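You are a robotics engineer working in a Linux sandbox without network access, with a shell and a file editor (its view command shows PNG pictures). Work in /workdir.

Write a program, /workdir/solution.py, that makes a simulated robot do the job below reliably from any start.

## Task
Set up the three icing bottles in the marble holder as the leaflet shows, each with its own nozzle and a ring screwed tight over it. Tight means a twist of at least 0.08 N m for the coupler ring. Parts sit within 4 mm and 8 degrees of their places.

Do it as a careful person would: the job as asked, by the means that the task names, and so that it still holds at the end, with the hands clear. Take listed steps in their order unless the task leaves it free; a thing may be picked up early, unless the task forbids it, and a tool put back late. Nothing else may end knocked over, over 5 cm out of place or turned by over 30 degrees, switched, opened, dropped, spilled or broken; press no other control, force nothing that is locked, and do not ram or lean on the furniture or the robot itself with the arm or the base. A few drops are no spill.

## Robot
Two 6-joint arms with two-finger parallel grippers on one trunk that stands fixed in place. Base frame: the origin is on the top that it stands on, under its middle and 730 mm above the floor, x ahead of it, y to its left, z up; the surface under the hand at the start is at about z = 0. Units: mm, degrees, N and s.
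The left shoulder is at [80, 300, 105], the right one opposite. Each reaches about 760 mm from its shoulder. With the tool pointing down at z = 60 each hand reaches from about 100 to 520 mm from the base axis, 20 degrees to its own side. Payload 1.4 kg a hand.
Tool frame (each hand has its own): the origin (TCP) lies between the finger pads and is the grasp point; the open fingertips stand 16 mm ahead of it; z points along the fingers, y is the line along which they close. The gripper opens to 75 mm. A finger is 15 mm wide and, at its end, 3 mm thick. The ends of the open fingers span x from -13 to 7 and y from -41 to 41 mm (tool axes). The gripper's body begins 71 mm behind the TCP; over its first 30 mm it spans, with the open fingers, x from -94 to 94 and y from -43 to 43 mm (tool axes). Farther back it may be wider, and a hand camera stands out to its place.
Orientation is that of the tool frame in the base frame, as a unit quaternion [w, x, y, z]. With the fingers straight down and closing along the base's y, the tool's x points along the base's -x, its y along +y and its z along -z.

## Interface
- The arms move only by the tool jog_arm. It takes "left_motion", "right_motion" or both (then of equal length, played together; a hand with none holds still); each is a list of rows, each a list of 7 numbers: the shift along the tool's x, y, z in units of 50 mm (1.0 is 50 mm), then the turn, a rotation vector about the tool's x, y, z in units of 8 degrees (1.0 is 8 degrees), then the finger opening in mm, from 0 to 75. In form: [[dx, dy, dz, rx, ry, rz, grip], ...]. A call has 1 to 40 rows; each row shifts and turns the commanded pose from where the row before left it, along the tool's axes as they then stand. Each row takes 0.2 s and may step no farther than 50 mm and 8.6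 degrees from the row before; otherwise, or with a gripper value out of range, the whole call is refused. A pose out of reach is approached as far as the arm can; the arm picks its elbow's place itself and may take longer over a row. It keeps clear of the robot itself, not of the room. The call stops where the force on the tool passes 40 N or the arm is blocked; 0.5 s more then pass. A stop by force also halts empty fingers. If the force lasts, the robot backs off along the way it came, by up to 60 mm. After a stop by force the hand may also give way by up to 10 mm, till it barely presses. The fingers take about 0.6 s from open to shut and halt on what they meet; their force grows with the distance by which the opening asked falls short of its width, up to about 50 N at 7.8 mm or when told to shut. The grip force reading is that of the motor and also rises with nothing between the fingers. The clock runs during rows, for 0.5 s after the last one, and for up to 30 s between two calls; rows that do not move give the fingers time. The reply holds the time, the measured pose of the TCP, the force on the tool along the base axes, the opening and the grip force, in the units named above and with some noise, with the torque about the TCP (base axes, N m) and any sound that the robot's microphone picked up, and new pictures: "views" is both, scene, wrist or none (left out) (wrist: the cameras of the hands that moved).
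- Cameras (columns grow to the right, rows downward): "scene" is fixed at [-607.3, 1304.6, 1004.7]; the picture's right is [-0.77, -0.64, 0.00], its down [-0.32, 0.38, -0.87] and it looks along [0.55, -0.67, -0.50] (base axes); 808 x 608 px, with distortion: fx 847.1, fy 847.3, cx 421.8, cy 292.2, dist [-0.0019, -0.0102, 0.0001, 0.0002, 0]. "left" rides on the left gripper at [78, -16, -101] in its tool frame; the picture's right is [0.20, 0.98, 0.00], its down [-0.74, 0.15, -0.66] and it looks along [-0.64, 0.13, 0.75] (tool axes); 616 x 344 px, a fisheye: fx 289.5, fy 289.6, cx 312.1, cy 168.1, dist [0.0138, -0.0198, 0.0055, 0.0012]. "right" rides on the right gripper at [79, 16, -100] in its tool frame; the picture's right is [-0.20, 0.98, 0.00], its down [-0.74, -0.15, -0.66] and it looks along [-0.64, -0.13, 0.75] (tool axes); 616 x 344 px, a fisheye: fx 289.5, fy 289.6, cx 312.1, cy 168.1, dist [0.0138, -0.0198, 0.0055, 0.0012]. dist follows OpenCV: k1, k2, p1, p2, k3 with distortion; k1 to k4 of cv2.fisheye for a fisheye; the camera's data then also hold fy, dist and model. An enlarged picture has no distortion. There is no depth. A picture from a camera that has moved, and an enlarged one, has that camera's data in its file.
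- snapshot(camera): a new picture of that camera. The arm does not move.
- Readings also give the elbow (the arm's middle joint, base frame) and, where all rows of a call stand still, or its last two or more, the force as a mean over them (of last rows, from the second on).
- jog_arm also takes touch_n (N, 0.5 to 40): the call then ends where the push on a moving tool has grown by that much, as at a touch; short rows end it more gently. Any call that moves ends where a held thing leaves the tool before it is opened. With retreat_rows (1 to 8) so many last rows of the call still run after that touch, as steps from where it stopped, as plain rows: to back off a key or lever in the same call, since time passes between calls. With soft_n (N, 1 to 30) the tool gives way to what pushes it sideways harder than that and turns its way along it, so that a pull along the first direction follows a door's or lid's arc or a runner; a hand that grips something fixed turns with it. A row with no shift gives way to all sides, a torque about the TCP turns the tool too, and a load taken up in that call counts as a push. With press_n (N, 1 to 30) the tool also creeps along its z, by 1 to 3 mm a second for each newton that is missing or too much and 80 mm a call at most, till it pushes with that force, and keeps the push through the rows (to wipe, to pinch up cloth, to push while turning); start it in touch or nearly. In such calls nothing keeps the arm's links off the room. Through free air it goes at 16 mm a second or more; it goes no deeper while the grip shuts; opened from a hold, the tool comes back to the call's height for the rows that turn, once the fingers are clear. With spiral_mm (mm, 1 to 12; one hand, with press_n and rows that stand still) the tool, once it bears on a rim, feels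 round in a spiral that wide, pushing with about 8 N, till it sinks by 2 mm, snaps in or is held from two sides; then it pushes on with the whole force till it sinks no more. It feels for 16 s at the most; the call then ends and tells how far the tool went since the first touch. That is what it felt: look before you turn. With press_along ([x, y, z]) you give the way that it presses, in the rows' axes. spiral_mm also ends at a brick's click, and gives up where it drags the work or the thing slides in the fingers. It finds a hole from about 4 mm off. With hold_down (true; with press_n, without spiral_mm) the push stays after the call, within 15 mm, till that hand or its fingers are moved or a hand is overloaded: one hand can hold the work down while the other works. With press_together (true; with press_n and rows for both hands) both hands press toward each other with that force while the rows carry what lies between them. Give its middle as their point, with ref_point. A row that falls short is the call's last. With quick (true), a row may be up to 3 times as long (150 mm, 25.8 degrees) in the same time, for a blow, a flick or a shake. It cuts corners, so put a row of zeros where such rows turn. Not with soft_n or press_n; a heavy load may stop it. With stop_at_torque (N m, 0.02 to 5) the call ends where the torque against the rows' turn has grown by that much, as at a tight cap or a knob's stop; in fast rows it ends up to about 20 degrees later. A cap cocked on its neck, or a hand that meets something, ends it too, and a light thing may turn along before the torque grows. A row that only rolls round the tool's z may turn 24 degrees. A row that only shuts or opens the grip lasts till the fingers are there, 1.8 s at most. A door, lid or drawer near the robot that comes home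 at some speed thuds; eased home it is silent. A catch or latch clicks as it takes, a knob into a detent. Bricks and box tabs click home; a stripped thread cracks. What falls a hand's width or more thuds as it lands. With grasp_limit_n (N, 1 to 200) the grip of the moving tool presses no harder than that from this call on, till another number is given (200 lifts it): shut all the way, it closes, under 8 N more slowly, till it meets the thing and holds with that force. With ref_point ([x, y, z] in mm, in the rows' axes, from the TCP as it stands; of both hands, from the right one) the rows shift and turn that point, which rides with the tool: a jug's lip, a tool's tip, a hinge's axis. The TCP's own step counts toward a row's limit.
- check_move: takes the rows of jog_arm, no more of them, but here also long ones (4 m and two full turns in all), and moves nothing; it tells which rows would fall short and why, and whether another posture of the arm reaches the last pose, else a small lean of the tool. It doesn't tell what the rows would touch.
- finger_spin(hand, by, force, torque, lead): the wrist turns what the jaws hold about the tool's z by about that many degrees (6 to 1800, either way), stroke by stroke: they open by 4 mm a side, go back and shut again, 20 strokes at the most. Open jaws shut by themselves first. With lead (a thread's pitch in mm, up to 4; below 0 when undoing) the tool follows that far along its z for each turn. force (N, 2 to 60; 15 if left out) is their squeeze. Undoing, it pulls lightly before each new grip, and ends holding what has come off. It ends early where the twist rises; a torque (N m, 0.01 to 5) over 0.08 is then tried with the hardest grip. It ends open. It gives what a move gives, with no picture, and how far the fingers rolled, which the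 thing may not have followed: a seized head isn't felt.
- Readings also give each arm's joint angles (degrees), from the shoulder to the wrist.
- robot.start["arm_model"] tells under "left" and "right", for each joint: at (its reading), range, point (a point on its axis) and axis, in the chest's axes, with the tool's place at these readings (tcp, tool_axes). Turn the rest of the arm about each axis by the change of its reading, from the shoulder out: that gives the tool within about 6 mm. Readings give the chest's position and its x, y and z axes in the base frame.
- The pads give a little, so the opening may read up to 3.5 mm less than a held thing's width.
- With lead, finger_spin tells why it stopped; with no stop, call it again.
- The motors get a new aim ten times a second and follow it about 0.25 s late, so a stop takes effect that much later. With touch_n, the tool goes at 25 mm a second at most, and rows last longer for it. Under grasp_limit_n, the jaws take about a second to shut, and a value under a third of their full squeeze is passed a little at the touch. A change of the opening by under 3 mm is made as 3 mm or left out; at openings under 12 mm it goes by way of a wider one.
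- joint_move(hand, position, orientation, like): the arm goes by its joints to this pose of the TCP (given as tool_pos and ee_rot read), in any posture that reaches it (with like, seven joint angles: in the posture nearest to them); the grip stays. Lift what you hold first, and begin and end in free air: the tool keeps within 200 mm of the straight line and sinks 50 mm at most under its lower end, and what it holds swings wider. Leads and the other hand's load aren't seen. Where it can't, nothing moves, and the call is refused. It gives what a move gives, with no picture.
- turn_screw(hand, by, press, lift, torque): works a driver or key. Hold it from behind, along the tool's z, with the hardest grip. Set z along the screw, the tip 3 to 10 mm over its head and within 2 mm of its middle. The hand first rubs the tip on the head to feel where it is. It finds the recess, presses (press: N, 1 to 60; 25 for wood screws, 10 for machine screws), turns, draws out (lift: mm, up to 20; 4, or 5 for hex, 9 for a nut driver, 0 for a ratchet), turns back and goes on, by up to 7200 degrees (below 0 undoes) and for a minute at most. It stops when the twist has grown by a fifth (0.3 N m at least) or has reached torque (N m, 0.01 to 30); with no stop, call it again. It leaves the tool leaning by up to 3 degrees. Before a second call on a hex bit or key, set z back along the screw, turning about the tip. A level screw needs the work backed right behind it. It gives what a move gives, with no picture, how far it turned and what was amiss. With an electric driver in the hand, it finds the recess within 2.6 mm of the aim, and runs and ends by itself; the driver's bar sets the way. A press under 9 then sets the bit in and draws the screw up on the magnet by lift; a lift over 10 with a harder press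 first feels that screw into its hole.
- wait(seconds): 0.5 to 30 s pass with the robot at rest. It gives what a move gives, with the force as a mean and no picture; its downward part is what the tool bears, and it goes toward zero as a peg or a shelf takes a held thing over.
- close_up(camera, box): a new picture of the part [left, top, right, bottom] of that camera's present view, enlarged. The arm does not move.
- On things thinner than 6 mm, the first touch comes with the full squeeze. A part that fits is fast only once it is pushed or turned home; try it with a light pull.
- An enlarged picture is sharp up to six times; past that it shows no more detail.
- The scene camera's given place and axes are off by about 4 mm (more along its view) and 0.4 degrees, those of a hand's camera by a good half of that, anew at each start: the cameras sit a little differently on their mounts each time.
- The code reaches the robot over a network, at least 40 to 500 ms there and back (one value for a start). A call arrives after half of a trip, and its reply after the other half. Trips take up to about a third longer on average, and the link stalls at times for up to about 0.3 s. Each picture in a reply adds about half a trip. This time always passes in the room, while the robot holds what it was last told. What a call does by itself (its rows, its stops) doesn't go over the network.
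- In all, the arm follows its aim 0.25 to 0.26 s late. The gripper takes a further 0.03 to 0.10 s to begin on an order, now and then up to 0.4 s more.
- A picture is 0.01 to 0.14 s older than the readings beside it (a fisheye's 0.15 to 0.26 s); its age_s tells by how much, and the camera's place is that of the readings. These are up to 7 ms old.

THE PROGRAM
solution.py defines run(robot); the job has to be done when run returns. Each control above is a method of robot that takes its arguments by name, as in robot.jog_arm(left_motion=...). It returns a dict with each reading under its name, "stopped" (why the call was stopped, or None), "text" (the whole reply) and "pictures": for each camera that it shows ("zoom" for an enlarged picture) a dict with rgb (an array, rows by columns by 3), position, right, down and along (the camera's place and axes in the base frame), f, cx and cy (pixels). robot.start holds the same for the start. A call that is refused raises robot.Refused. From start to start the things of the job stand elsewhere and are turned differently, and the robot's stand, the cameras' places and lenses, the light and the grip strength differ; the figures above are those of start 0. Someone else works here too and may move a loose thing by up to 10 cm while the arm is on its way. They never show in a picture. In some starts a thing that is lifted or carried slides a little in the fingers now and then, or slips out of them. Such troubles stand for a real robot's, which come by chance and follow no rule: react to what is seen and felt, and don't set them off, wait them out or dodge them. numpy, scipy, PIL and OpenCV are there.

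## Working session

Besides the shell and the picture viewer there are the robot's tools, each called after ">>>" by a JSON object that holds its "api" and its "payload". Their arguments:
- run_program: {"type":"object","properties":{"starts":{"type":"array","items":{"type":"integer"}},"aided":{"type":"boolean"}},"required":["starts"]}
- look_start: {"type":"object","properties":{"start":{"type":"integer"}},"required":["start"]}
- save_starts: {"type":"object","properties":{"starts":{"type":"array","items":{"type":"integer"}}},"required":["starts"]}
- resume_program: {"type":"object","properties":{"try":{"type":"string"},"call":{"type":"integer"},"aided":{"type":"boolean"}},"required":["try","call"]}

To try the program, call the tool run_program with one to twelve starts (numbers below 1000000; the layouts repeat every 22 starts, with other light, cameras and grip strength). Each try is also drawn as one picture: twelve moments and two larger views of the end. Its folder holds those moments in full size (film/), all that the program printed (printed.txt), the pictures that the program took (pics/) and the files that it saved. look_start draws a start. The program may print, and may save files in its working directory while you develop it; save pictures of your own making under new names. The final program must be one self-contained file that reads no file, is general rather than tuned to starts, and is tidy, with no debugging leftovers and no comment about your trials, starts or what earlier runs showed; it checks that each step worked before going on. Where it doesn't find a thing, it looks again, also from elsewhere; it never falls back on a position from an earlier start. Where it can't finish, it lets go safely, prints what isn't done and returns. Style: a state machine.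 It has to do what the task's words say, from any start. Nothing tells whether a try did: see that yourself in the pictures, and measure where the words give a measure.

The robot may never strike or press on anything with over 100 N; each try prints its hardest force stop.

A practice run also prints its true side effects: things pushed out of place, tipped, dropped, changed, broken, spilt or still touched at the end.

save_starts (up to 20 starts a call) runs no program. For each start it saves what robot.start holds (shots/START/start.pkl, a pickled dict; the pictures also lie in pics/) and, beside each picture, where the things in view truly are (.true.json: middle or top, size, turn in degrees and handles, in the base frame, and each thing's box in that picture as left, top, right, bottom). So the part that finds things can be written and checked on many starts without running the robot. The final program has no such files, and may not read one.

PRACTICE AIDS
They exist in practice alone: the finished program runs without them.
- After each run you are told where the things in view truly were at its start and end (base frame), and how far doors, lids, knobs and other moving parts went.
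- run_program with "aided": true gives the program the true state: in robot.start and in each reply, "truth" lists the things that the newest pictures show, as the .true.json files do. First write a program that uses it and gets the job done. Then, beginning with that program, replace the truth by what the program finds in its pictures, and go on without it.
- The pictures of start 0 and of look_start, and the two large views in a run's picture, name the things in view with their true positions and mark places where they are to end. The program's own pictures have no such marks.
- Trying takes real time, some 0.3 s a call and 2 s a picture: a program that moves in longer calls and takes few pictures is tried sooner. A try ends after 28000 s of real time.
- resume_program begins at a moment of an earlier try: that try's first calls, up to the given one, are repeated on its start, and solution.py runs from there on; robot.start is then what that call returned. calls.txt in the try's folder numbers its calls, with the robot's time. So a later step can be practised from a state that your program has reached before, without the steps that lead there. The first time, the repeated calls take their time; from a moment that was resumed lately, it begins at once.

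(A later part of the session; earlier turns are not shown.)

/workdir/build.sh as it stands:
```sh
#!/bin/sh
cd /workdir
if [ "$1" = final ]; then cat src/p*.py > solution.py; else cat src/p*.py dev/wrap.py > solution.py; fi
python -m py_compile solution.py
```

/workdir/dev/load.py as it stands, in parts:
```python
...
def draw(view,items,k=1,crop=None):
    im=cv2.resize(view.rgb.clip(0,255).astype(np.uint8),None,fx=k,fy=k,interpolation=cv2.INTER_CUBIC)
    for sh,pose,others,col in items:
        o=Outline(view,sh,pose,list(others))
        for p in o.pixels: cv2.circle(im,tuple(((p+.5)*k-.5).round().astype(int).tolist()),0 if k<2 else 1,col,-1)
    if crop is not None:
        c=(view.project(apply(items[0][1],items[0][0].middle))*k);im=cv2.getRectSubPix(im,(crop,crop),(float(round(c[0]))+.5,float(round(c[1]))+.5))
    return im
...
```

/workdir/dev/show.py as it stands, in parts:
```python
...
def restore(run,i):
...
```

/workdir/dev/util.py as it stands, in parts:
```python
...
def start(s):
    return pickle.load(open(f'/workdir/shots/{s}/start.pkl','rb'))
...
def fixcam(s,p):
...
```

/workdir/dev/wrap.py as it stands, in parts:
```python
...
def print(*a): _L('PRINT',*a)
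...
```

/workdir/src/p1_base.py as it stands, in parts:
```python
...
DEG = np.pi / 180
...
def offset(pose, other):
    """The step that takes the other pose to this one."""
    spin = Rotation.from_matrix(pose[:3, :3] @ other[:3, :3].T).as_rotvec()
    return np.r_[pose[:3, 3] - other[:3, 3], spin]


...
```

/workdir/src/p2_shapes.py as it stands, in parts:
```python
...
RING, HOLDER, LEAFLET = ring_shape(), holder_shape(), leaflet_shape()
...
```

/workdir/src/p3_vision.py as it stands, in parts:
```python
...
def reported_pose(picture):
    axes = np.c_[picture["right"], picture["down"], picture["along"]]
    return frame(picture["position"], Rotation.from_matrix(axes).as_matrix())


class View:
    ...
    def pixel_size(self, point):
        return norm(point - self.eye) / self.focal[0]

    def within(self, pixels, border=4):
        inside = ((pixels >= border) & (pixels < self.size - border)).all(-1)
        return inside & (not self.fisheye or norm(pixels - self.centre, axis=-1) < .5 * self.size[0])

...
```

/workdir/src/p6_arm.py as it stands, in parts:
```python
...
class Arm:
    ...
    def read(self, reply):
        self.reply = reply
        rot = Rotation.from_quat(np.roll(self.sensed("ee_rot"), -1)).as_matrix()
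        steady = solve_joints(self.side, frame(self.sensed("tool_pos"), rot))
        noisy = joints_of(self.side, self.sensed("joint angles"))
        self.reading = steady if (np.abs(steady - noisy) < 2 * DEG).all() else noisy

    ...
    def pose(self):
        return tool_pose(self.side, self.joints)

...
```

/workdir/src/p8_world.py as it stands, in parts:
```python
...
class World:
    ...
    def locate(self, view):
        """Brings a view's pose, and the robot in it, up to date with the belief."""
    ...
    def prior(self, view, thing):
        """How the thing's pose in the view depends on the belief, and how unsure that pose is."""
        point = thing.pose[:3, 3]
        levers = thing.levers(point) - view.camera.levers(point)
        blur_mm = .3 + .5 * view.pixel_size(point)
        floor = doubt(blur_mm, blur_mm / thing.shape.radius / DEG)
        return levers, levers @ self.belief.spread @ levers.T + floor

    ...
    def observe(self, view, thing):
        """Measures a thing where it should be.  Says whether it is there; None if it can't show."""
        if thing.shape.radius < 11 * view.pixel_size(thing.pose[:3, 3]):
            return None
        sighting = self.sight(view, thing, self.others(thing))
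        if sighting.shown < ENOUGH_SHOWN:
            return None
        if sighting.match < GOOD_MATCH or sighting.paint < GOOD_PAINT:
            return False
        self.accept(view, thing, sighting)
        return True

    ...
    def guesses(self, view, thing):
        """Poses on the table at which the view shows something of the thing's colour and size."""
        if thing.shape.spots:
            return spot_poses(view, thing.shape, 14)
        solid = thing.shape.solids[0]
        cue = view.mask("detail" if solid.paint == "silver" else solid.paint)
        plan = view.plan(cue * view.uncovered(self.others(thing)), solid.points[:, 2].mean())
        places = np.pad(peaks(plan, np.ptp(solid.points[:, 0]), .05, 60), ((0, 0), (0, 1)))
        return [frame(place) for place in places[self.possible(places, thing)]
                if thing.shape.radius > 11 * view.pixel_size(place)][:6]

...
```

View /workdir/out/a.png

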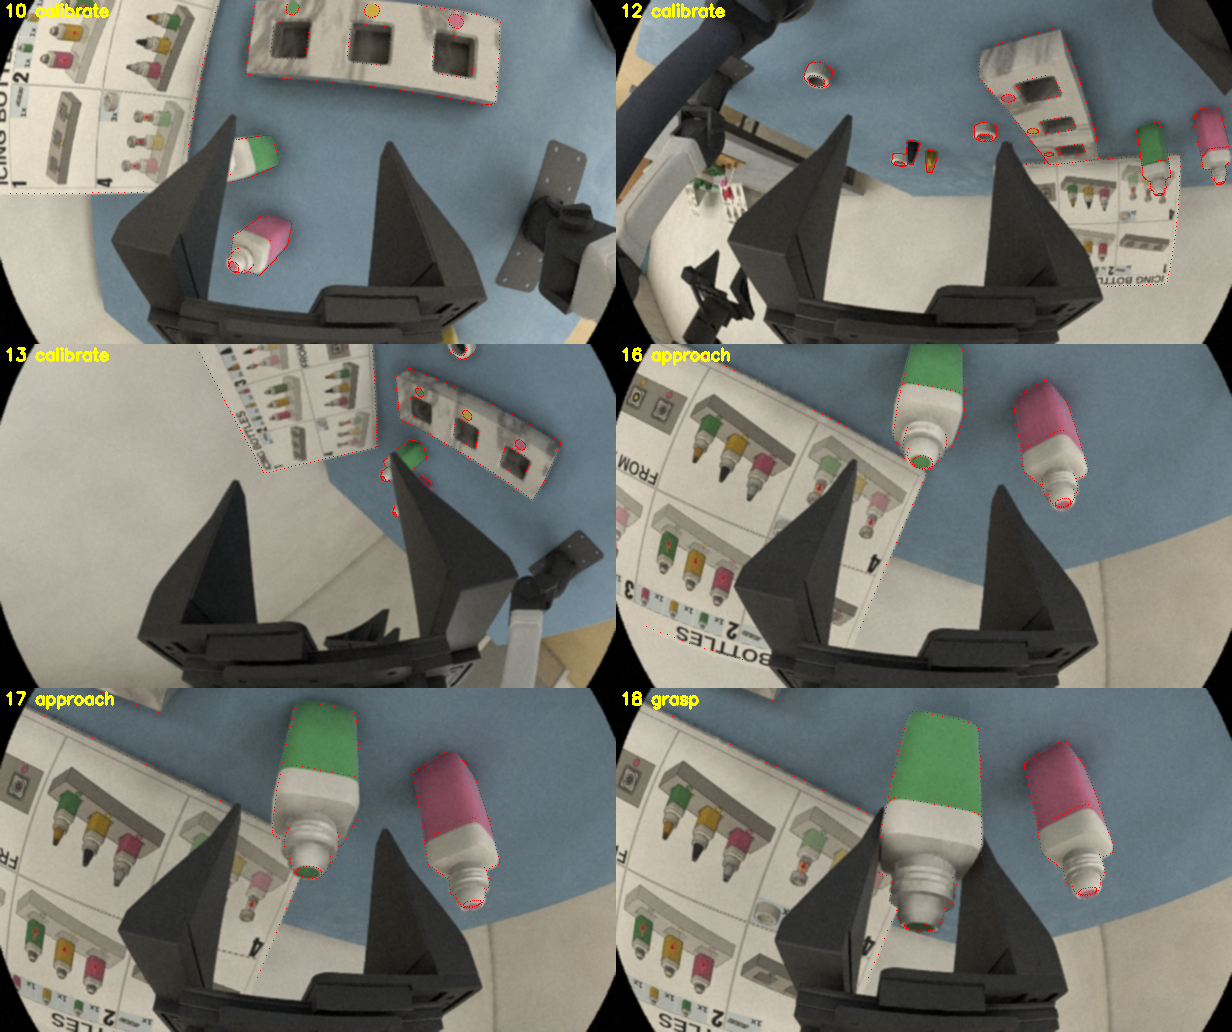

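```bash
cd /workdir; python - <<'EOF'
p='src/p8_world.py';s=open(p).read()
s=s.replace("if thing.shape.radius < 11 * view.pixel_size(thing.pose[:3, 3]):","if not view.resolves(thing.shape, thing.pose[:3, 3]):")
s=s.replace("if thing.shape.radius > 11 * view.pixel_size(place)]","if view.resolves(thing.shape, place)]")
s=s.replace("blur_mm = .3 + .5 * view.pixel_size(point)","blur_mm = (6 if thing.shape is LEAFLET else .3) + .5 * view.pixel_size(point)")
open(p,'w').write(s)
p='src/p3_vision.py';s=open(p).read()
s=s.replace('''    def within(''','''    def resolves(self, shape, point):
        return shape.radius > 14 * self.pixel_size(point)

    def within(''')
open(p,'w').write(s)
EOF
./build.sh
```

```text
(no output)
```

>>> {"api": "run_program", "payload": {"starts": [0,2,3,7,9,11], "aided": true}}

```text
start 0: the program ran to its end; ended at 238 s after 117 calls; force stops 0; side effects: ib nozzle black is still touched; picture: runs/012_start0/film.png
truly, at the start (base frame, mm): marble bottle holder middle [402.0, 199.0, 19.0], turned 83.0 degrees; pink icing bottle middle [437.0, 427.0, 56.0], turned 89.0 degrees; silver star nozzle middle [179.0, 89.0, 21.0], turned -159.0 degrees; yellow icing bottle middle [308.0, 479.0, 56.0], turned 177.0 degrees; black round nozzle middle [360.0, -147.0, 21.0], turned 172.0 degrees; green icing bottle middle [519.0, 168.0, 56.0], turned -110.0 degrees; gold fluted nozzle middle [352.0, -212.0, 21.0], turned -168.0 degrees; coupler ring middle [537.0, 255.0, 9.0], turned 123.0 degrees; coupler ring middle [593.0, -68.0, 9.0], turned 19.0 degrees; coupler ring middle [312.0, -2.0, 9.0], turned -138.0 degrees; leaflet middle [737.0, 292.0, 133.0], turned -89.0 degrees
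truly, at the end (base frame, mm): marble bottle holder middle [402.0, 199.0, 19.0], turned 83.0 degrees; pink icing bottle middle [387.0, 111.0, 66.0], turned 83.0 degrees; silver star nozzle middle [179.0, 89.0, 21.0], turned -159.0 degrees; yellow icing bottle middle [398.0, 199.0, 66.0], turned 173.0 degrees; black round nozzle middle [412.0, 199.0, 150.0], turned -122.0 degrees; green icing bottle middle [409.0, 288.0, 66.0], turned -97.0 degrees; gold fluted nozzle middle [352.0, -212.0, 21.0], turned -168.0 degrees; coupler ring middle [537.0, 255.0, 9.0], turned 123.0 degrees; coupler ring middle [593.0, -68.0, 9.0], turned 19.0 degrees; coupler ring middle [312.0, -2.0, 9.0], turned -138.0 degrees; leaflet middle [737.0, 292.0, 133.0], turned -89.0 degrees
tight 0 setbacks 1

start 2: the program ran to its end; ended at 241 s after 101 calls; force stops 0; side effects: ib green is still touched; picture: runs/012_start2/film.png
truly, at the start (base frame, mm): marble bottle holder middle [340.0, 176.0, 19.0], turned 130.0 degrees; pink icing bottle middle [581.0, 294.0, 56.0], turned -16.0 degrees; silver star nozzle middle [135.0, -99.0, 21.0], turned -97.0 degrees; yellow icing bottle middle [521.0, 402.0, 56.0], turned 62.0 degrees; black round nozzle middle [247.0, 52.0, 21.0], turned -164.0 degrees; green icing bottle middle [751.0, 213.0, 56.0], turned 179.0 degrees; gold fluted nozzle middle [238.0, -64.0, 21.0], turned 52.0 degrees; coupler ring middle [350.0, 0.0, 9.0], turned 155.0 degrees; coupler ring middle [172.0, -54.0, 9.0], turned 114.0 degrees; coupler ring middle [350.0, -139.0, 9.0], turned 63.0 degrees; leaflet middle [506.0, -208.0, 133.0], turned -136.0 degrees
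truly, at the end (base frame, mm): marble bottle holder middle [340.0, 176.0, 19.0], turned 130.0 degrees; pink icing bottle middle [395.0, 104.0, 66.0], turned -50.0 degrees; silver star nozzle middle [135.0, -99.0, 21.0], turned -97.0 degrees; yellow icing bottle middle [337.0, 172.0, 66.0], turned 40.0 degrees; black round nozzle middle [247.0, 52.0, 21.0], turned -164.0 degrees; green icing bottle middle [751.0, 215.0, 56.0], turned 173.0 degrees; gold fluted nozzle middle [238.0, -64.0, 21.0], turned 52.0 degrees; coupler ring middle [350.0, 0.0, 9.0], turned 155.0 degrees; coupler ring middle [172.0, -54.0, 9.0], turned 114.0 degrees; leaflet middle [506.0, -208.0, 133.0], turned -136.0 degrees
tight 0 setbacks 1

start 3: the program ran to its end; ended at 90 s after 40 calls; force stops 0; side effects: none; picture: runs/012_start3/film.png
truly, at the start (base frame, mm): marble bottle holder middle [298.0, 51.0, 19.0], turned -43.0 degrees; pink icing bottle middle [641.0, 208.0, 56.0], turned -136.0 degrees; silver star nozzle middle [128.0, 72.0, 21.0], turned -74.0 degrees; yellow icing bottle middle [434.0, 219.0, 56.0], turned 139.0 degrees; black round nozzle middle [182.0, 45.0, 21.0], turned -53.0 degrees; green icing bottle middle [476.0, 113.0, 56.0], turned 131.0 degrees; gold fluted nozzle middle [331.0, -150.0, 21.0], turned 138.0 degrees; coupler ring middle [88.0, -39.0, 9.0], turned 179.0 degrees; coupler ring middle [229.0, -133.0, 9.0], turned -119.0 degrees; coupler ring middle [244.0, -57.0, 9.0], turned -132.0 degrees; leaflet middle [609.0, -61.0, 133.0], turned -141.0 degrees
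truly, at the end (base frame, mm): marble bottle holder middle [298.0, 51.0, 19.0], turned -43.0 degrees; pink icing bottle middle [641.0, 208.0, 56.0], turned -136.0 degrees; silver star nozzle middle [128.0, 72.0, 21.0], turned -74.0 degrees; yellow icing bottle middle [434.0, 219.0, 56.0], turned 139.0 degrees; black round nozzle middle [182.0, 45.0, 21.0], turned -53.0 degrees; green icing bottle middle [527.0, 62.0, 21.0], turned -47.0 degrees; gold fluted nozzle middle [331.0, -150.0, 21.0], turned 138.0 degrees; coupler ring middle [88.0, -39.0, 9.0], turned 179.0 degrees; coupler ring middle [229.0, -133.0, 9.0], turned -119.0 degrees; coupler ring middle [244.0, -57.0, 9.0], turned -132.0 degrees; leaflet middle [612.0, -65.0, 133.0], turned -142.0 degrees
tight 0 setbacks 1

start 7: the program ran to its end; ended at 300 s after 132 calls; force stops 0; side effects: ib nozzle black is still touched; picture: runs/012_start7/film.png
truly, at the start (base frame, mm): marble bottle holder middle [441.0, 92.0, 19.0], turned -132.0 degrees; pink icing bottle middle [402.0, 232.0, 56.0], turned -5.0 degrees; silver star nozzle middle [336.0, 267.0, 21.0], turned -11.0 degrees; yellow icing bottle middle [622.0, 105.0, 56.0], turned -83.0 degrees; black round nozzle middle [442.0, -51.0, 21.0], turned -56.0 degrees; green icing bottle middle [559.0, 363.0, 56.0], turned 83.0 degrees; gold fluted nozzle middle [259.0, -31.0, 21.0], turned 136.0 degrees; coupler ring middle [324.0, -50.0, 9.0], turned 150.0 degrees; coupler ring middle [288.0, -248.0, 9.0], turned -153.0 degrees; coupler ring middle [172.0, 3.0, 9.0], turned 3.0 degrees; leaflet middle [731.0, -33.0, 133.0], turned -136.0 degrees
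truly, at the end (base frame, mm): marble bottle holder middle [441.0, 92.0, 19.0], turned -132.0 degrees; pink icing bottle middle [503.0, 157.0, 66.0], turned -42.0 degrees; silver star nozzle middle [336.0, 267.0, 21.0], turned -11.0 degrees; yellow icing bottle middle [444.0, 90.0, 66.0], turned -132.0 degrees; black round nozzle middle [455.0, 86.0, 155.0], turned -57.0 degrees; green icing bottle middle [384.0, 23.0, 66.0], turned 48.0 degrees; gold fluted nozzle middle [259.0, -31.0, 21.0], turned 136.0 degrees; coupler ring middle [324.0, -50.0, 9.0], turned 150.0 degrees; coupler ring middle [288.0, -248.0, 9.0], turned -153.0 degrees; coupler ring middle [172.0, 3.0, 9.0], turned 3.0 degrees; leaflet middle [731.0, -33.0, 133.0], turned -136.0 degrees
tight 0 setbacks 1

start 9: the program ran to its end; ended at 270 s after 132 calls; force stops 0; side effects: ib nozzle black is still touched; picture: runs/012_start9/film.png
truly, at the start (base frame, mm): marble bottle holder middle [269.0, 141.0, 19.0], turned 152.0 degrees; pink icing bottle middle [307.0, 590.0, 56.0], turned 104.0 degrees; silver star nozzle middle [387.0, -167.0, 21.0], turned 76.0 degrees; yellow icing bottle middle [358.0, 333.0, 56.0], turned 105.0 degrees; black round nozzle middle [467.0, 90.0, 21.0], turned -10.0 degrees; green icing bottle middle [440.0, 415.0, 56.0], turned -85.0 degrees; gold fluted nozzle middle [495.0, -14.0, 21.0], turned -90.0 degrees; coupler ring middle [275.0, -53.0, 9.0], turned -171.0 degrees; coupler ring middle [381.0, -36.0, 9.0], turned 30.0 degrees; coupler ring middle [498.0, 174.0, 9.0], turned -13.0 degrees; leaflet middle [725.0, 236.0, 133.0], turned -101.0 degrees
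truly, at the end (base frame, mm): marble bottle holder middle [269.0, 141.0, 19.0], turned 152.0 degrees; pink icing bottle middle [347.0, 96.0, 66.0], turned 62.0 degrees; silver star nozzle middle [494.0, 17.0, 10.0], turned -70.0 degrees; yellow icing bottle middle [267.0, 137.0, 66.0], turned 62.0 degrees; black round nozzle middle [274.0, 133.0, 152.0], turned 5.0 degrees; green icing bottle middle [188.0, 180.0, 66.0], turned -118.0 degrees; gold fluted nozzle middle [495.0, -14.0, 21.0], turned -90.0 degrees; coupler ring middle [275.0, -53.0, 9.0], turned -171.0 degrees; coupler ring middle [381.0, -36.0, 9.0], turned 30.0 degrees; coupler ring middle [498.0, 174.0, 9.0], turned -13.0 degrees
tight 0 setbacks 1

start 11: the program ran to its end; ended at 250 s after 119 calls; force stops 0; side effects: ib nozzle silver is still touched; picture: runs/012_start11/film.png
truly, at the start (base frame, mm): marble bottle holder middle [376.0, 125.0, 19.0], turned -135.0 degrees; pink icing bottle middle [446.0, 329.0, 56.0], turned 51.0 degrees; silver star nozzle middle [326.0, -128.0, 21.0], turned -128.0 degrees; yellow icing bottle middle [533.0, 138.0, 56.0], turned -112.0 degrees; black round nozzle middle [194.0, -37.0, 21.0], turned -13.0 degrees; green icing bottle middle [500.0, 44.0, 56.0], turned 29.0 degrees; gold fluted nozzle middle [113.0, -115.0, 21.0], turned -28.0 degrees; coupler ring middle [320.0, 218.0, 9.0], turned 180.0 degrees; coupler ring middle [378.0, -14.0, 9.0], turned 133.0 degrees; coupler ring middle [438.0, -44.0, 9.0], turned 41.0 degrees; leaflet middle [614.0, -159.0, 133.0], turned -142.0 degrees
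truly, at the end (base frame, mm): marble bottle holder middle [376.0, 125.0, 19.0], turned -135.0 degrees; pink icing bottle middle [442.0, 185.0, 66.0], turned -45.0 degrees; silver star nozzle middle [450.0, 183.0, 155.0], turned -83.0 degrees; yellow icing bottle middle [379.0, 122.0, 66.0], turned -138.0 degrees; black round nozzle middle [194.0, -37.0, 21.0], turned -13.0 degrees; green icing bottle middle [315.0, 59.0, 66.0], turned 45.0 degrees; gold fluted nozzle middle [113.0, -115.0, 21.0], turned -28.0 degrees; coupler ring middle [320.0, 218.0, 9.0], turned 180.0 degrees; coupler ring middle [378.0, -14.0, 9.0], turned 133.0 degrees; coupler ring middle [438.0, -44.0, 9.0], turned 41.0 degrees; leaflet middle [614.0, -159.0, 133.0], turned -142.0 degrees
tight 0 setbacks 1
```

```bash
cd /workdir; for d in runs/012*; do echo $d $(grep -c 'STATE release' $d/log.txt); grep -E 'PRINT|Error|SOUND' $d/log.txt | cut -c1-160; done
```

```text
runs/012_start0 3
PRINT While in insert: the black nozzle does not go down
runs/012_start11 3
PRINT While in insert: the silver nozzle does not go down
runs/012_start2 2
PRINT While in grasp: the green bottle is not held well: the opening is 42.5 mm
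runs/012_start3 0
   #40 90s l 16rows [448.3, 96.8, 237.3] F [-1.6, -0.5, -0.9] Tz 0.01 gap 0.0 STOP stopped in row 6 (left hand): the held thing left the tool; the commanded pos
PRINT While in carry: the left arm was stopped: stopped in row 6 (left hand): the held thing left the tool; the commanded pose is now the measured one
runs/012_start7 3
PRINT While in insert: the black nozzle does not go down
runs/012_start9 4
PRINT While in insert: the black nozzle does not go down
```

```bash
cd /workdir; tail -32 runs/012_start0/log.txt | cut -c1-130; tail -14 runs/012_start3/log.txt | head -11| cut -c1-130; rm -f out/a.png; cd dev; l(){ ls ../runs/$1/views | tail -$2 | head -1 | cut -c1-3; }; python show.py 012_start0 $(l 012_start0 4) $(l 012_start0 3)  $(l 012_start0 1) 012_start11 $(l 012_start11 1) 012_start2 $(l 012_start2 1) 012_start3 $(l 012_start3 1)
```

```text
  VIEW 38 call 103 left
    OBS black nozzle T True m0.98 s1.00 p0.95 d185 [15.8 -2.2  0.1] y0 lean 0/0
   #104 210s l 6rows [360.6, -126.8, 29.4] F [-1.2, 0.7, -0.2] Tz 0.0 gap 47.9 
   #105 211s l 4rows [363.6, -132.3, 16.6] F [0.2, -0.5, 0.8] Tz 0.01 gap 47.9 
   #106 212s l 3rows [363.3, -132.0, 15.1] F [0.4, 0.1, 0.2] Tz -0.02 gap 47.9 
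STATE grasp call 106 cpu 27 
   #107 215s l 4rows [363.2, -132.0, 15.2] F [0.5, -0.6, -0.9] Tz -0.01 gap 23.1 
   #108 217s l 6rows [362.5, -131.0, 51.6] F [-0.2, 0.4, -0.2] Tz 0.03 gap 23.1 
   #109 218s l 1rows [362.5, -131.0, 51.7] F [-0.1, -0.6, -0.1] Tz 0.0 gap 23.1 
  VIEW 39 call 109 left
    OBS black nozzle H True m1.00 s0.76 p1.00 d140 [15.3 -3.5  1.6] y0 lean 0/1
STATE carry call 109 cpu 27 
   #110 222s l 17rows [400.9, 201.1, 153.5] F [-0.8, 0.9, 0.2] Tz 0.02 gap 23.1 
STATE insert call 110 cpu 28 
   #111 223s l 1rows [400.9, 201.1, 153.5] F [-0.3, -1.0, -0.5] Tz -0.01 gap 23.1 
  VIEW 40 call 111 left
    OBS black nozzle H True m0.98 s0.76 p0.82 d140 [20.6  0.4  1. ] y0 lean 2/2
    OBS holder T None m0.89 s0.12 p1.00 d246 [20.  -1.2  0.6] y-1 lean 0/0
    OBS yellow bottle P True m0.64 s0.61 p1.00 d238 [23.2 -0.8 -2.6] y-0 lean 3/0
   #112 225s l 4rows [401.7, 202.5, 134.8] F [1.4, -0.6, 0.3] Tz -0.02 gap 23.1 
   #113 226s l 3rows [402.9, 202.9, 136.0] F [-1.2, 0.8, -1.5] Tz 0.0 gap 23.1 
   #114 227s l 1rows [402.8, 202.7, 136.1] F [-0.3, -0.6, -0.4] Tz 0.03 gap 23.1 
  VIEW 41 call 114 left
    OBS black nozzle H True m0.98 s0.76 p0.81 d140 [20.7 -0.7  2.5] y0 lean 2/4
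    OBS holder T None m0.81 s0.14 p1.00 d232 [20.  -1.2  0.6] y-1 lean 0/0
    OBS yellow bottle P True m0.68 s0.51 p1.00 d225 [23.6 -0.9 -2.8] y-0 lean 3/0
   #115 229s l 6rows [406.4, 202.2, 128.1] F [-0.5, -0.3, 2.1] Tz 0.02 gap 23.1 
   #116 236s l 32rows [409.1, 201.0, 125.4] F [0.7, -0.2, 3.9] Tz 0.01 gap 23.1 
   #117 238s l 4rows [403.2, 202.9, 145.0] F [-0.2, 0.9, -1.6] Tz 0.0 gap 23.1 
PRINT While in insert: the black nozzle does not go down
STATE recover call 117 cpu 28 
END tight 0 setbacks 1 cpu 28 [(array([-0.7,  0.5, -1.6, -2.8,  1.2,  3. ]), array([0.3, 0.7, 0.5, 0.4, 0.1, 0.2])), (array([-1.7,
   #35 80s l 3rows [474.6, 112.0, 73.2] F [-1.2, 0.4, -0.9] Tz 0.0 gap 70.0 
   #36 81s l 3rows [474.4, 112.8, 72.7] F [-1.1, 0.4, -0.5] Tz -0.02 gap 70.0 
STATE grasp call 36 cpu 15 
   #37 84s l 4rows [474.5, 113.0, 73.2] F [1.7, -0.4, 0.6] Tz 0.03 gap 41.9 
   #38 86s l 6rows [472.7, 113.8, 110.7] F [-1.0, 1.3, -2.2] Tz 0.03 gap 41.9 
   #39 87s l 1rows [472.7, 113.8, 110.8] F [-1.8, 1.1, -2.2] Tz -0.02 gap 41.9 
  VIEW 18 call 39 left
    OBS green bottle H True m0.77 s0.90 p0.99 d181 [2.  2.  0.8] y-1 lean 2/1
    OBS holder T True m0.96 s0.34 p0.98 d249 [-0.5  4.2  0.2] y-0 lean 0/0
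STATE carry call 39 cpu 15 
   #40 90s l 16rows [448.3, 96.8, 237.3] F [-1.6, -0.5, -0.9] Tz 0.01 gap 0.0 STOP stopped in row 6 (left hand): the held thing le
```

View /workdir/out/a.png

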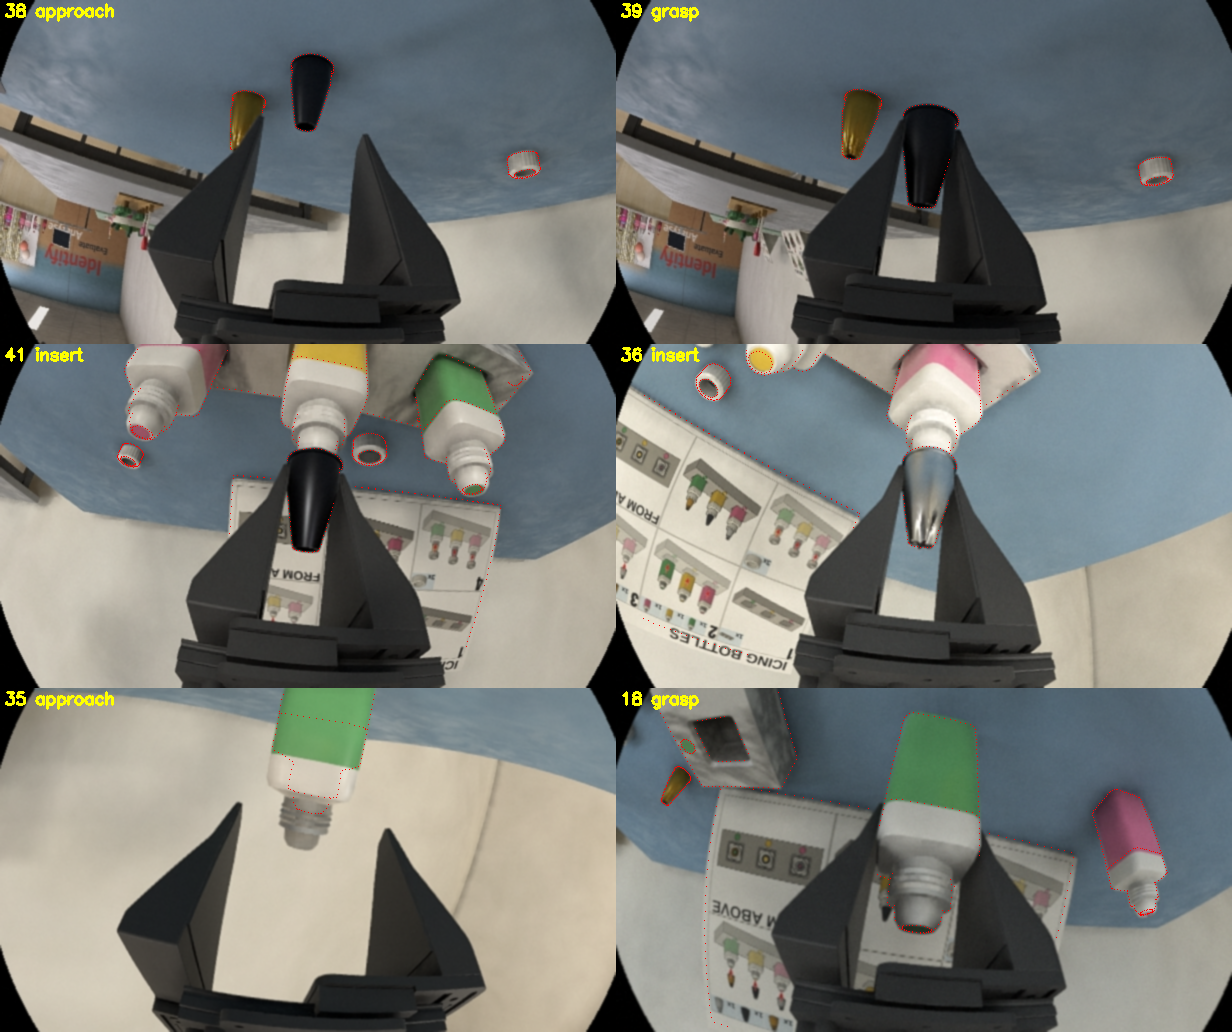

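```bash
cd /workdir; grep -E 'MOUNT|FOUND (holder|silver)|OBS holder' runs/012_start0/log.txt | head -18 | cut -c1-110; for s in 2 3 7 9 11; do grep -E 'MOUNT' runs/012_start$s/log.txt | tr -d '\n'; echo; grep 'OBS holder' runs/012_start$s/log.txt | tail -1; done;  grep 'OBS green' runs/012_start2/log.txt | tail -4
```

```text
    MOUNT m0.71 [-1.8  1.3  0.6  0.2  0.1  0.2]
    MOUNT m0.66 [-1.9 -2.1 -2.  -0.2  0.2 -0. ]
    FOUND holder m0.89 s1.00 p0.97 [432.3 185.7  -0. ] [ 30.3 -13.3  -0. ] y-1 lean 0/0
    OBS holder T True m0.88 s0.55 p0.98 d1832 [ 30.1 -18.1  -0. ] y-1 lean 0/0
    OBS holder T True m0.93 s1.00 p0.97 d1830 [ 25.  -12.3  -0.1] y-1 lean 0/0
    OBS holder T True m0.88 s1.00 p0.97 d1832 [ 24.5 -11.8  -0. ] y-1 lean 0/0
    OBS holder T True m0.91 s0.92 p0.97 d1833 [ 24.1 -11.6  -0. ] y-1 lean 0/0
    OBS holder T True m0.91 s0.29 p0.96 d1832 [ 24.5 -12.3  -0. ] y-1 lean 0/0
    OBS holder T True m0.98 s0.81 p0.96 d311 [ 22.8 -10.5   0. ] y-1 lean 0/0
    OBS holder T True m0.98 s1.00 p0.97 d435 [21.8 -8.7  0.3] y-1 lean 0/0
    OBS holder T True m0.99 s1.00 p0.97 d436 [20.5 -6.8  0.4] y-1 lean 0/0
    FOUND silver nozzle m0.67 s0.54 p0.97 [403.2 327.6   0. ] [224.2 238.6   0. ] y0 lean 0/0
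    OBS holder T True m0.99 s0.98 p0.97 d422 [19.3 -6.8  0.4] y-1 lean 0/0
    OBS holder T True m0.97 s0.92 p0.94 d541 [19.8 -5.6  0.5] y-1 lean 0/0
    OBS holder T True m0.99 s0.98 p0.97 d371 [19.8 -5.2  0.5] y-1 lean 0/0
    OBS holder T True m0.86 s0.99 p0.97 d628 [20.1 -3.3  0.5] y-1 lean 0/0
    OBS holder T True m1.00 s0.43 p0.94 d326 [19.5 -2.9  0.5] y-1 lean 0/0
    OBS holder T True m0.98 s0.38 p0.93 d297 [19.8 -3.   0.5] y-1 lean 0/0
    MOUNT m0.70 [-1.5  0.1  1.   0.2  0.2  0.1]    MOUNT m0.70 [-0.5 -0.8  0.9 -0.3  0.2 -0.1]
    OBS holder T True m0.99 s0.26 p0.90 d204 [18.4  1.3  0.8] y-0 lean 0/0
    MOUNT m0.69 [-1.7  1.5 -0.5  0.2  0.1  0. ]    MOUNT m0.67 [-4.5 -2.1  3.2 -0.2  0.1 -0. ]
    OBS holder T True m0.96 s0.34 p0.98 d249 [-0.5  4.2  0.2] y-0 lean 0/0
    MOUNT m0.72 [ 0.1  1.5 -0.5  0.1  0.2  0. ]    MOUNT m0.72 [ 0.9  1.   0.3 -0.4  0.3 -0.2]
    OBS holder T True m0.78 s0.33 p0.90 d242 [-0.9 -0.2  0.9] y-0 lean 0/0
    MOUNT m0.72 [-2.4  2.1 -0.6  0.1  0.  -0. ]    MOUNT m0.74 [ 2.   0.2 -3.7 -0.2  0.1  0.1]
    OBS holder T True m0.98 s0.34 p0.81 d243 [ 3.6 -0.4  0.5] y-1 lean 0/0
    MOUNT m0.71 [-0.1  1.2 -1.6  0.1  0.2  0.1]    MOUNT m0.46 [0. 0. 0. 0. 0. 0.]
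    OBS holder T None m0.90 s0.11 p1.00 d233 [-5.4  6.3  1. ] y1 lean 0/0
    OBS green bottle T True m0.81 s0.68 p1.00 d389 [33.3  3.7 -0.1] y5 lean 1/0
    OBS green bottle T True m0.68 s0.78 p1.00 d494 [31.3  3.5 -0. ] y5 lean 1/0
    OBS green bottle T True m0.54 s0.38 p1.00 d224 [30.7  3.8 -0. ] y5 lean 1/0
    OBS green bottle T True m0.51 s0.62 p1.00 d176 [30.6  3.8 -0. ] y6 lean 1/0
```

```bash
cd /workdir/dev; python - <<'EOF'
from show import *
for i in (4,5,6,10,11,12,13,16,25,41):
    w,v,d=restore('012_start0',i);sd=lambda u:np.sqrt(np.diag(w.belief.spread)[u.slot])
    print(i,d['cam'],w.holder.pose[:3,3]-[402,199,0],sd(w.holder)[:3],'scene',offset(w.scene.pose,reported_pose(w.pictures['scene']))*[1,1,1,57,57,57],sd(w.scene)*[1,1,1,57,57,57],'zero',w.arms[0].zero.value/DEG)
p=start(0)['pictures']['scene'];print(fixcam(0,p)[1].x*[1,1,1,57,57,57])
E=[]
for s in range(40):
    p=start(s)['pictures']['scene'];r=fixcam(s,p)[1];E.append(np.r_[r.x[:3]@reported_pose(p)[:3,:3],r.x[3:]@reported_pose(p)[:3,:3]*57])
print(np.std(E,0),np.mean(E,0))
EOF
```

```text
4 scene [ 30.96 -19.22   0.  ] [4.68 4.65 0.3 ] scene [-0.15 -0.24  0.38 -0.15 -0.14 -0.08] [4.38 4.41 4.21 0.23 0.23 0.26] zero [0. 0. 0. 0. 0. 0.]
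5 scene [ 24.98 -12.39  -0.06] [3.43 3.41 0.3 ] scene [-1.5   1.75  4.75  0.33 -0.32 -0.38] [4.22 4.17 3.92 0.17 0.19 0.22] zero [0. 0. 0. 0. 0. 0.]
6 scene [ 24.57 -12.05  -0.03] [3.17 3.15 0.3 ] scene [-3.    3.35  6.55  0.31 -0.28 -0.35] [4.11 4.04 3.42 0.14 0.16 0.21] zero [0. 0. 0. 0. 0. 0.]
10 left [ 24.54 -12.45  -0.03] [3.06 3.03 0.29] scene [-2.33  4.12  7.58  0.19 -0.12 -0.27] [3.99 3.91 2.89 0.11 0.13 0.19] zero [0. 0. 0. 0. 0. 0.]
11 left [23.43 -8.68  0.31] [2.62 2.57 0.28] scene [-3.77  6.    8.38  0.28 -0.18 -0.28] [3.8  3.66 2.79 0.11 0.13 0.19] zero [-2.11 -0.22 -0.23 -5.27  1.57  0.82]
12 left [22.47 -8.01  0.4 ] [2.33 2.41 0.28] scene [-4.14  6.25  9.18  0.31 -0.17 -0.3 ] [3.74 3.51 2.75 0.1  0.12 0.19] zero [-2.05 -0.28 -0.19 -4.88  1.69  1.46]
13 right [20.5  -5.91  0.44] [2.05 2.16 0.27] scene [-3.42  8.01 11.31  0.39 -0.12 -0.37] [3.66 3.3  2.63 0.1  0.12 0.19] zero [-1.85  0.12 -0.78 -3.77  1.66  2.14]
16 left [20.24 -4.66  0.49] [1.79 1.87 0.25] scene [-2.88  8.28 12.48  0.41 -0.07 -0.35] [3.62 3.13 2.52 0.09 0.11 0.17] zero [-1.69  0.03 -0.71 -3.7   1.66  2.27]
25 left [19.45 -2.31  0.58] [1.13 1.3  0.24] scene [-3.82 10.18 13.19  0.37 -0.01 -0.29] [3.32 2.8  2.47 0.08 0.1  0.15] zero [-0.95  0.09 -1.   -3.17  1.31  2.74]
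41 left [20.05 -1.24  0.58] [0.86 1.02 0.23] scene [-2.77 12.82 13.42  0.35  0.01 -0.33] [3.11 2.57 2.39 0.07 0.1  0.13] zero [-0.66  0.5  -1.62 -2.81  1.17  3.01]
[-1.54 -0.97 -1.65  0.12  0.35 -0.25]
[1.58 1.98 4.37 0.24 0.25 0.21] [ 0.32 -0.31 -1.07  0.04  0.02 -0.03]
```

```bash
cd /workdir/dev; rm -f ../out/a.png; python - <<'EOF'
from show import *
ims=[]
for run,i in(('012_start11',13),('012_start3',18)):
    w,v,d=restore(run,i);a=v.camera.carrier;items=[]
    for t in w.things:
        if t.carrier: w.observe(v,t);items.append((t.shape,t.pose,v.shapes,(255,0,0)))
    sh=v.shapes;v.locate(v.camera.pose);items+=[(s,p,[],(255,255,0)) for s,p in sh]
    v.rgb=255*(d['pic']['rgb']/255.)**.7
    ims.append(draw(v,items,3))
Image=__import__('PIL.Image').Image
Image.fromarray(np.vstack([ims[0][330:,330:1560],ims[1][300:,330:1560]])).save('../out/a.png')
EOF
```

```text
(no output)
```

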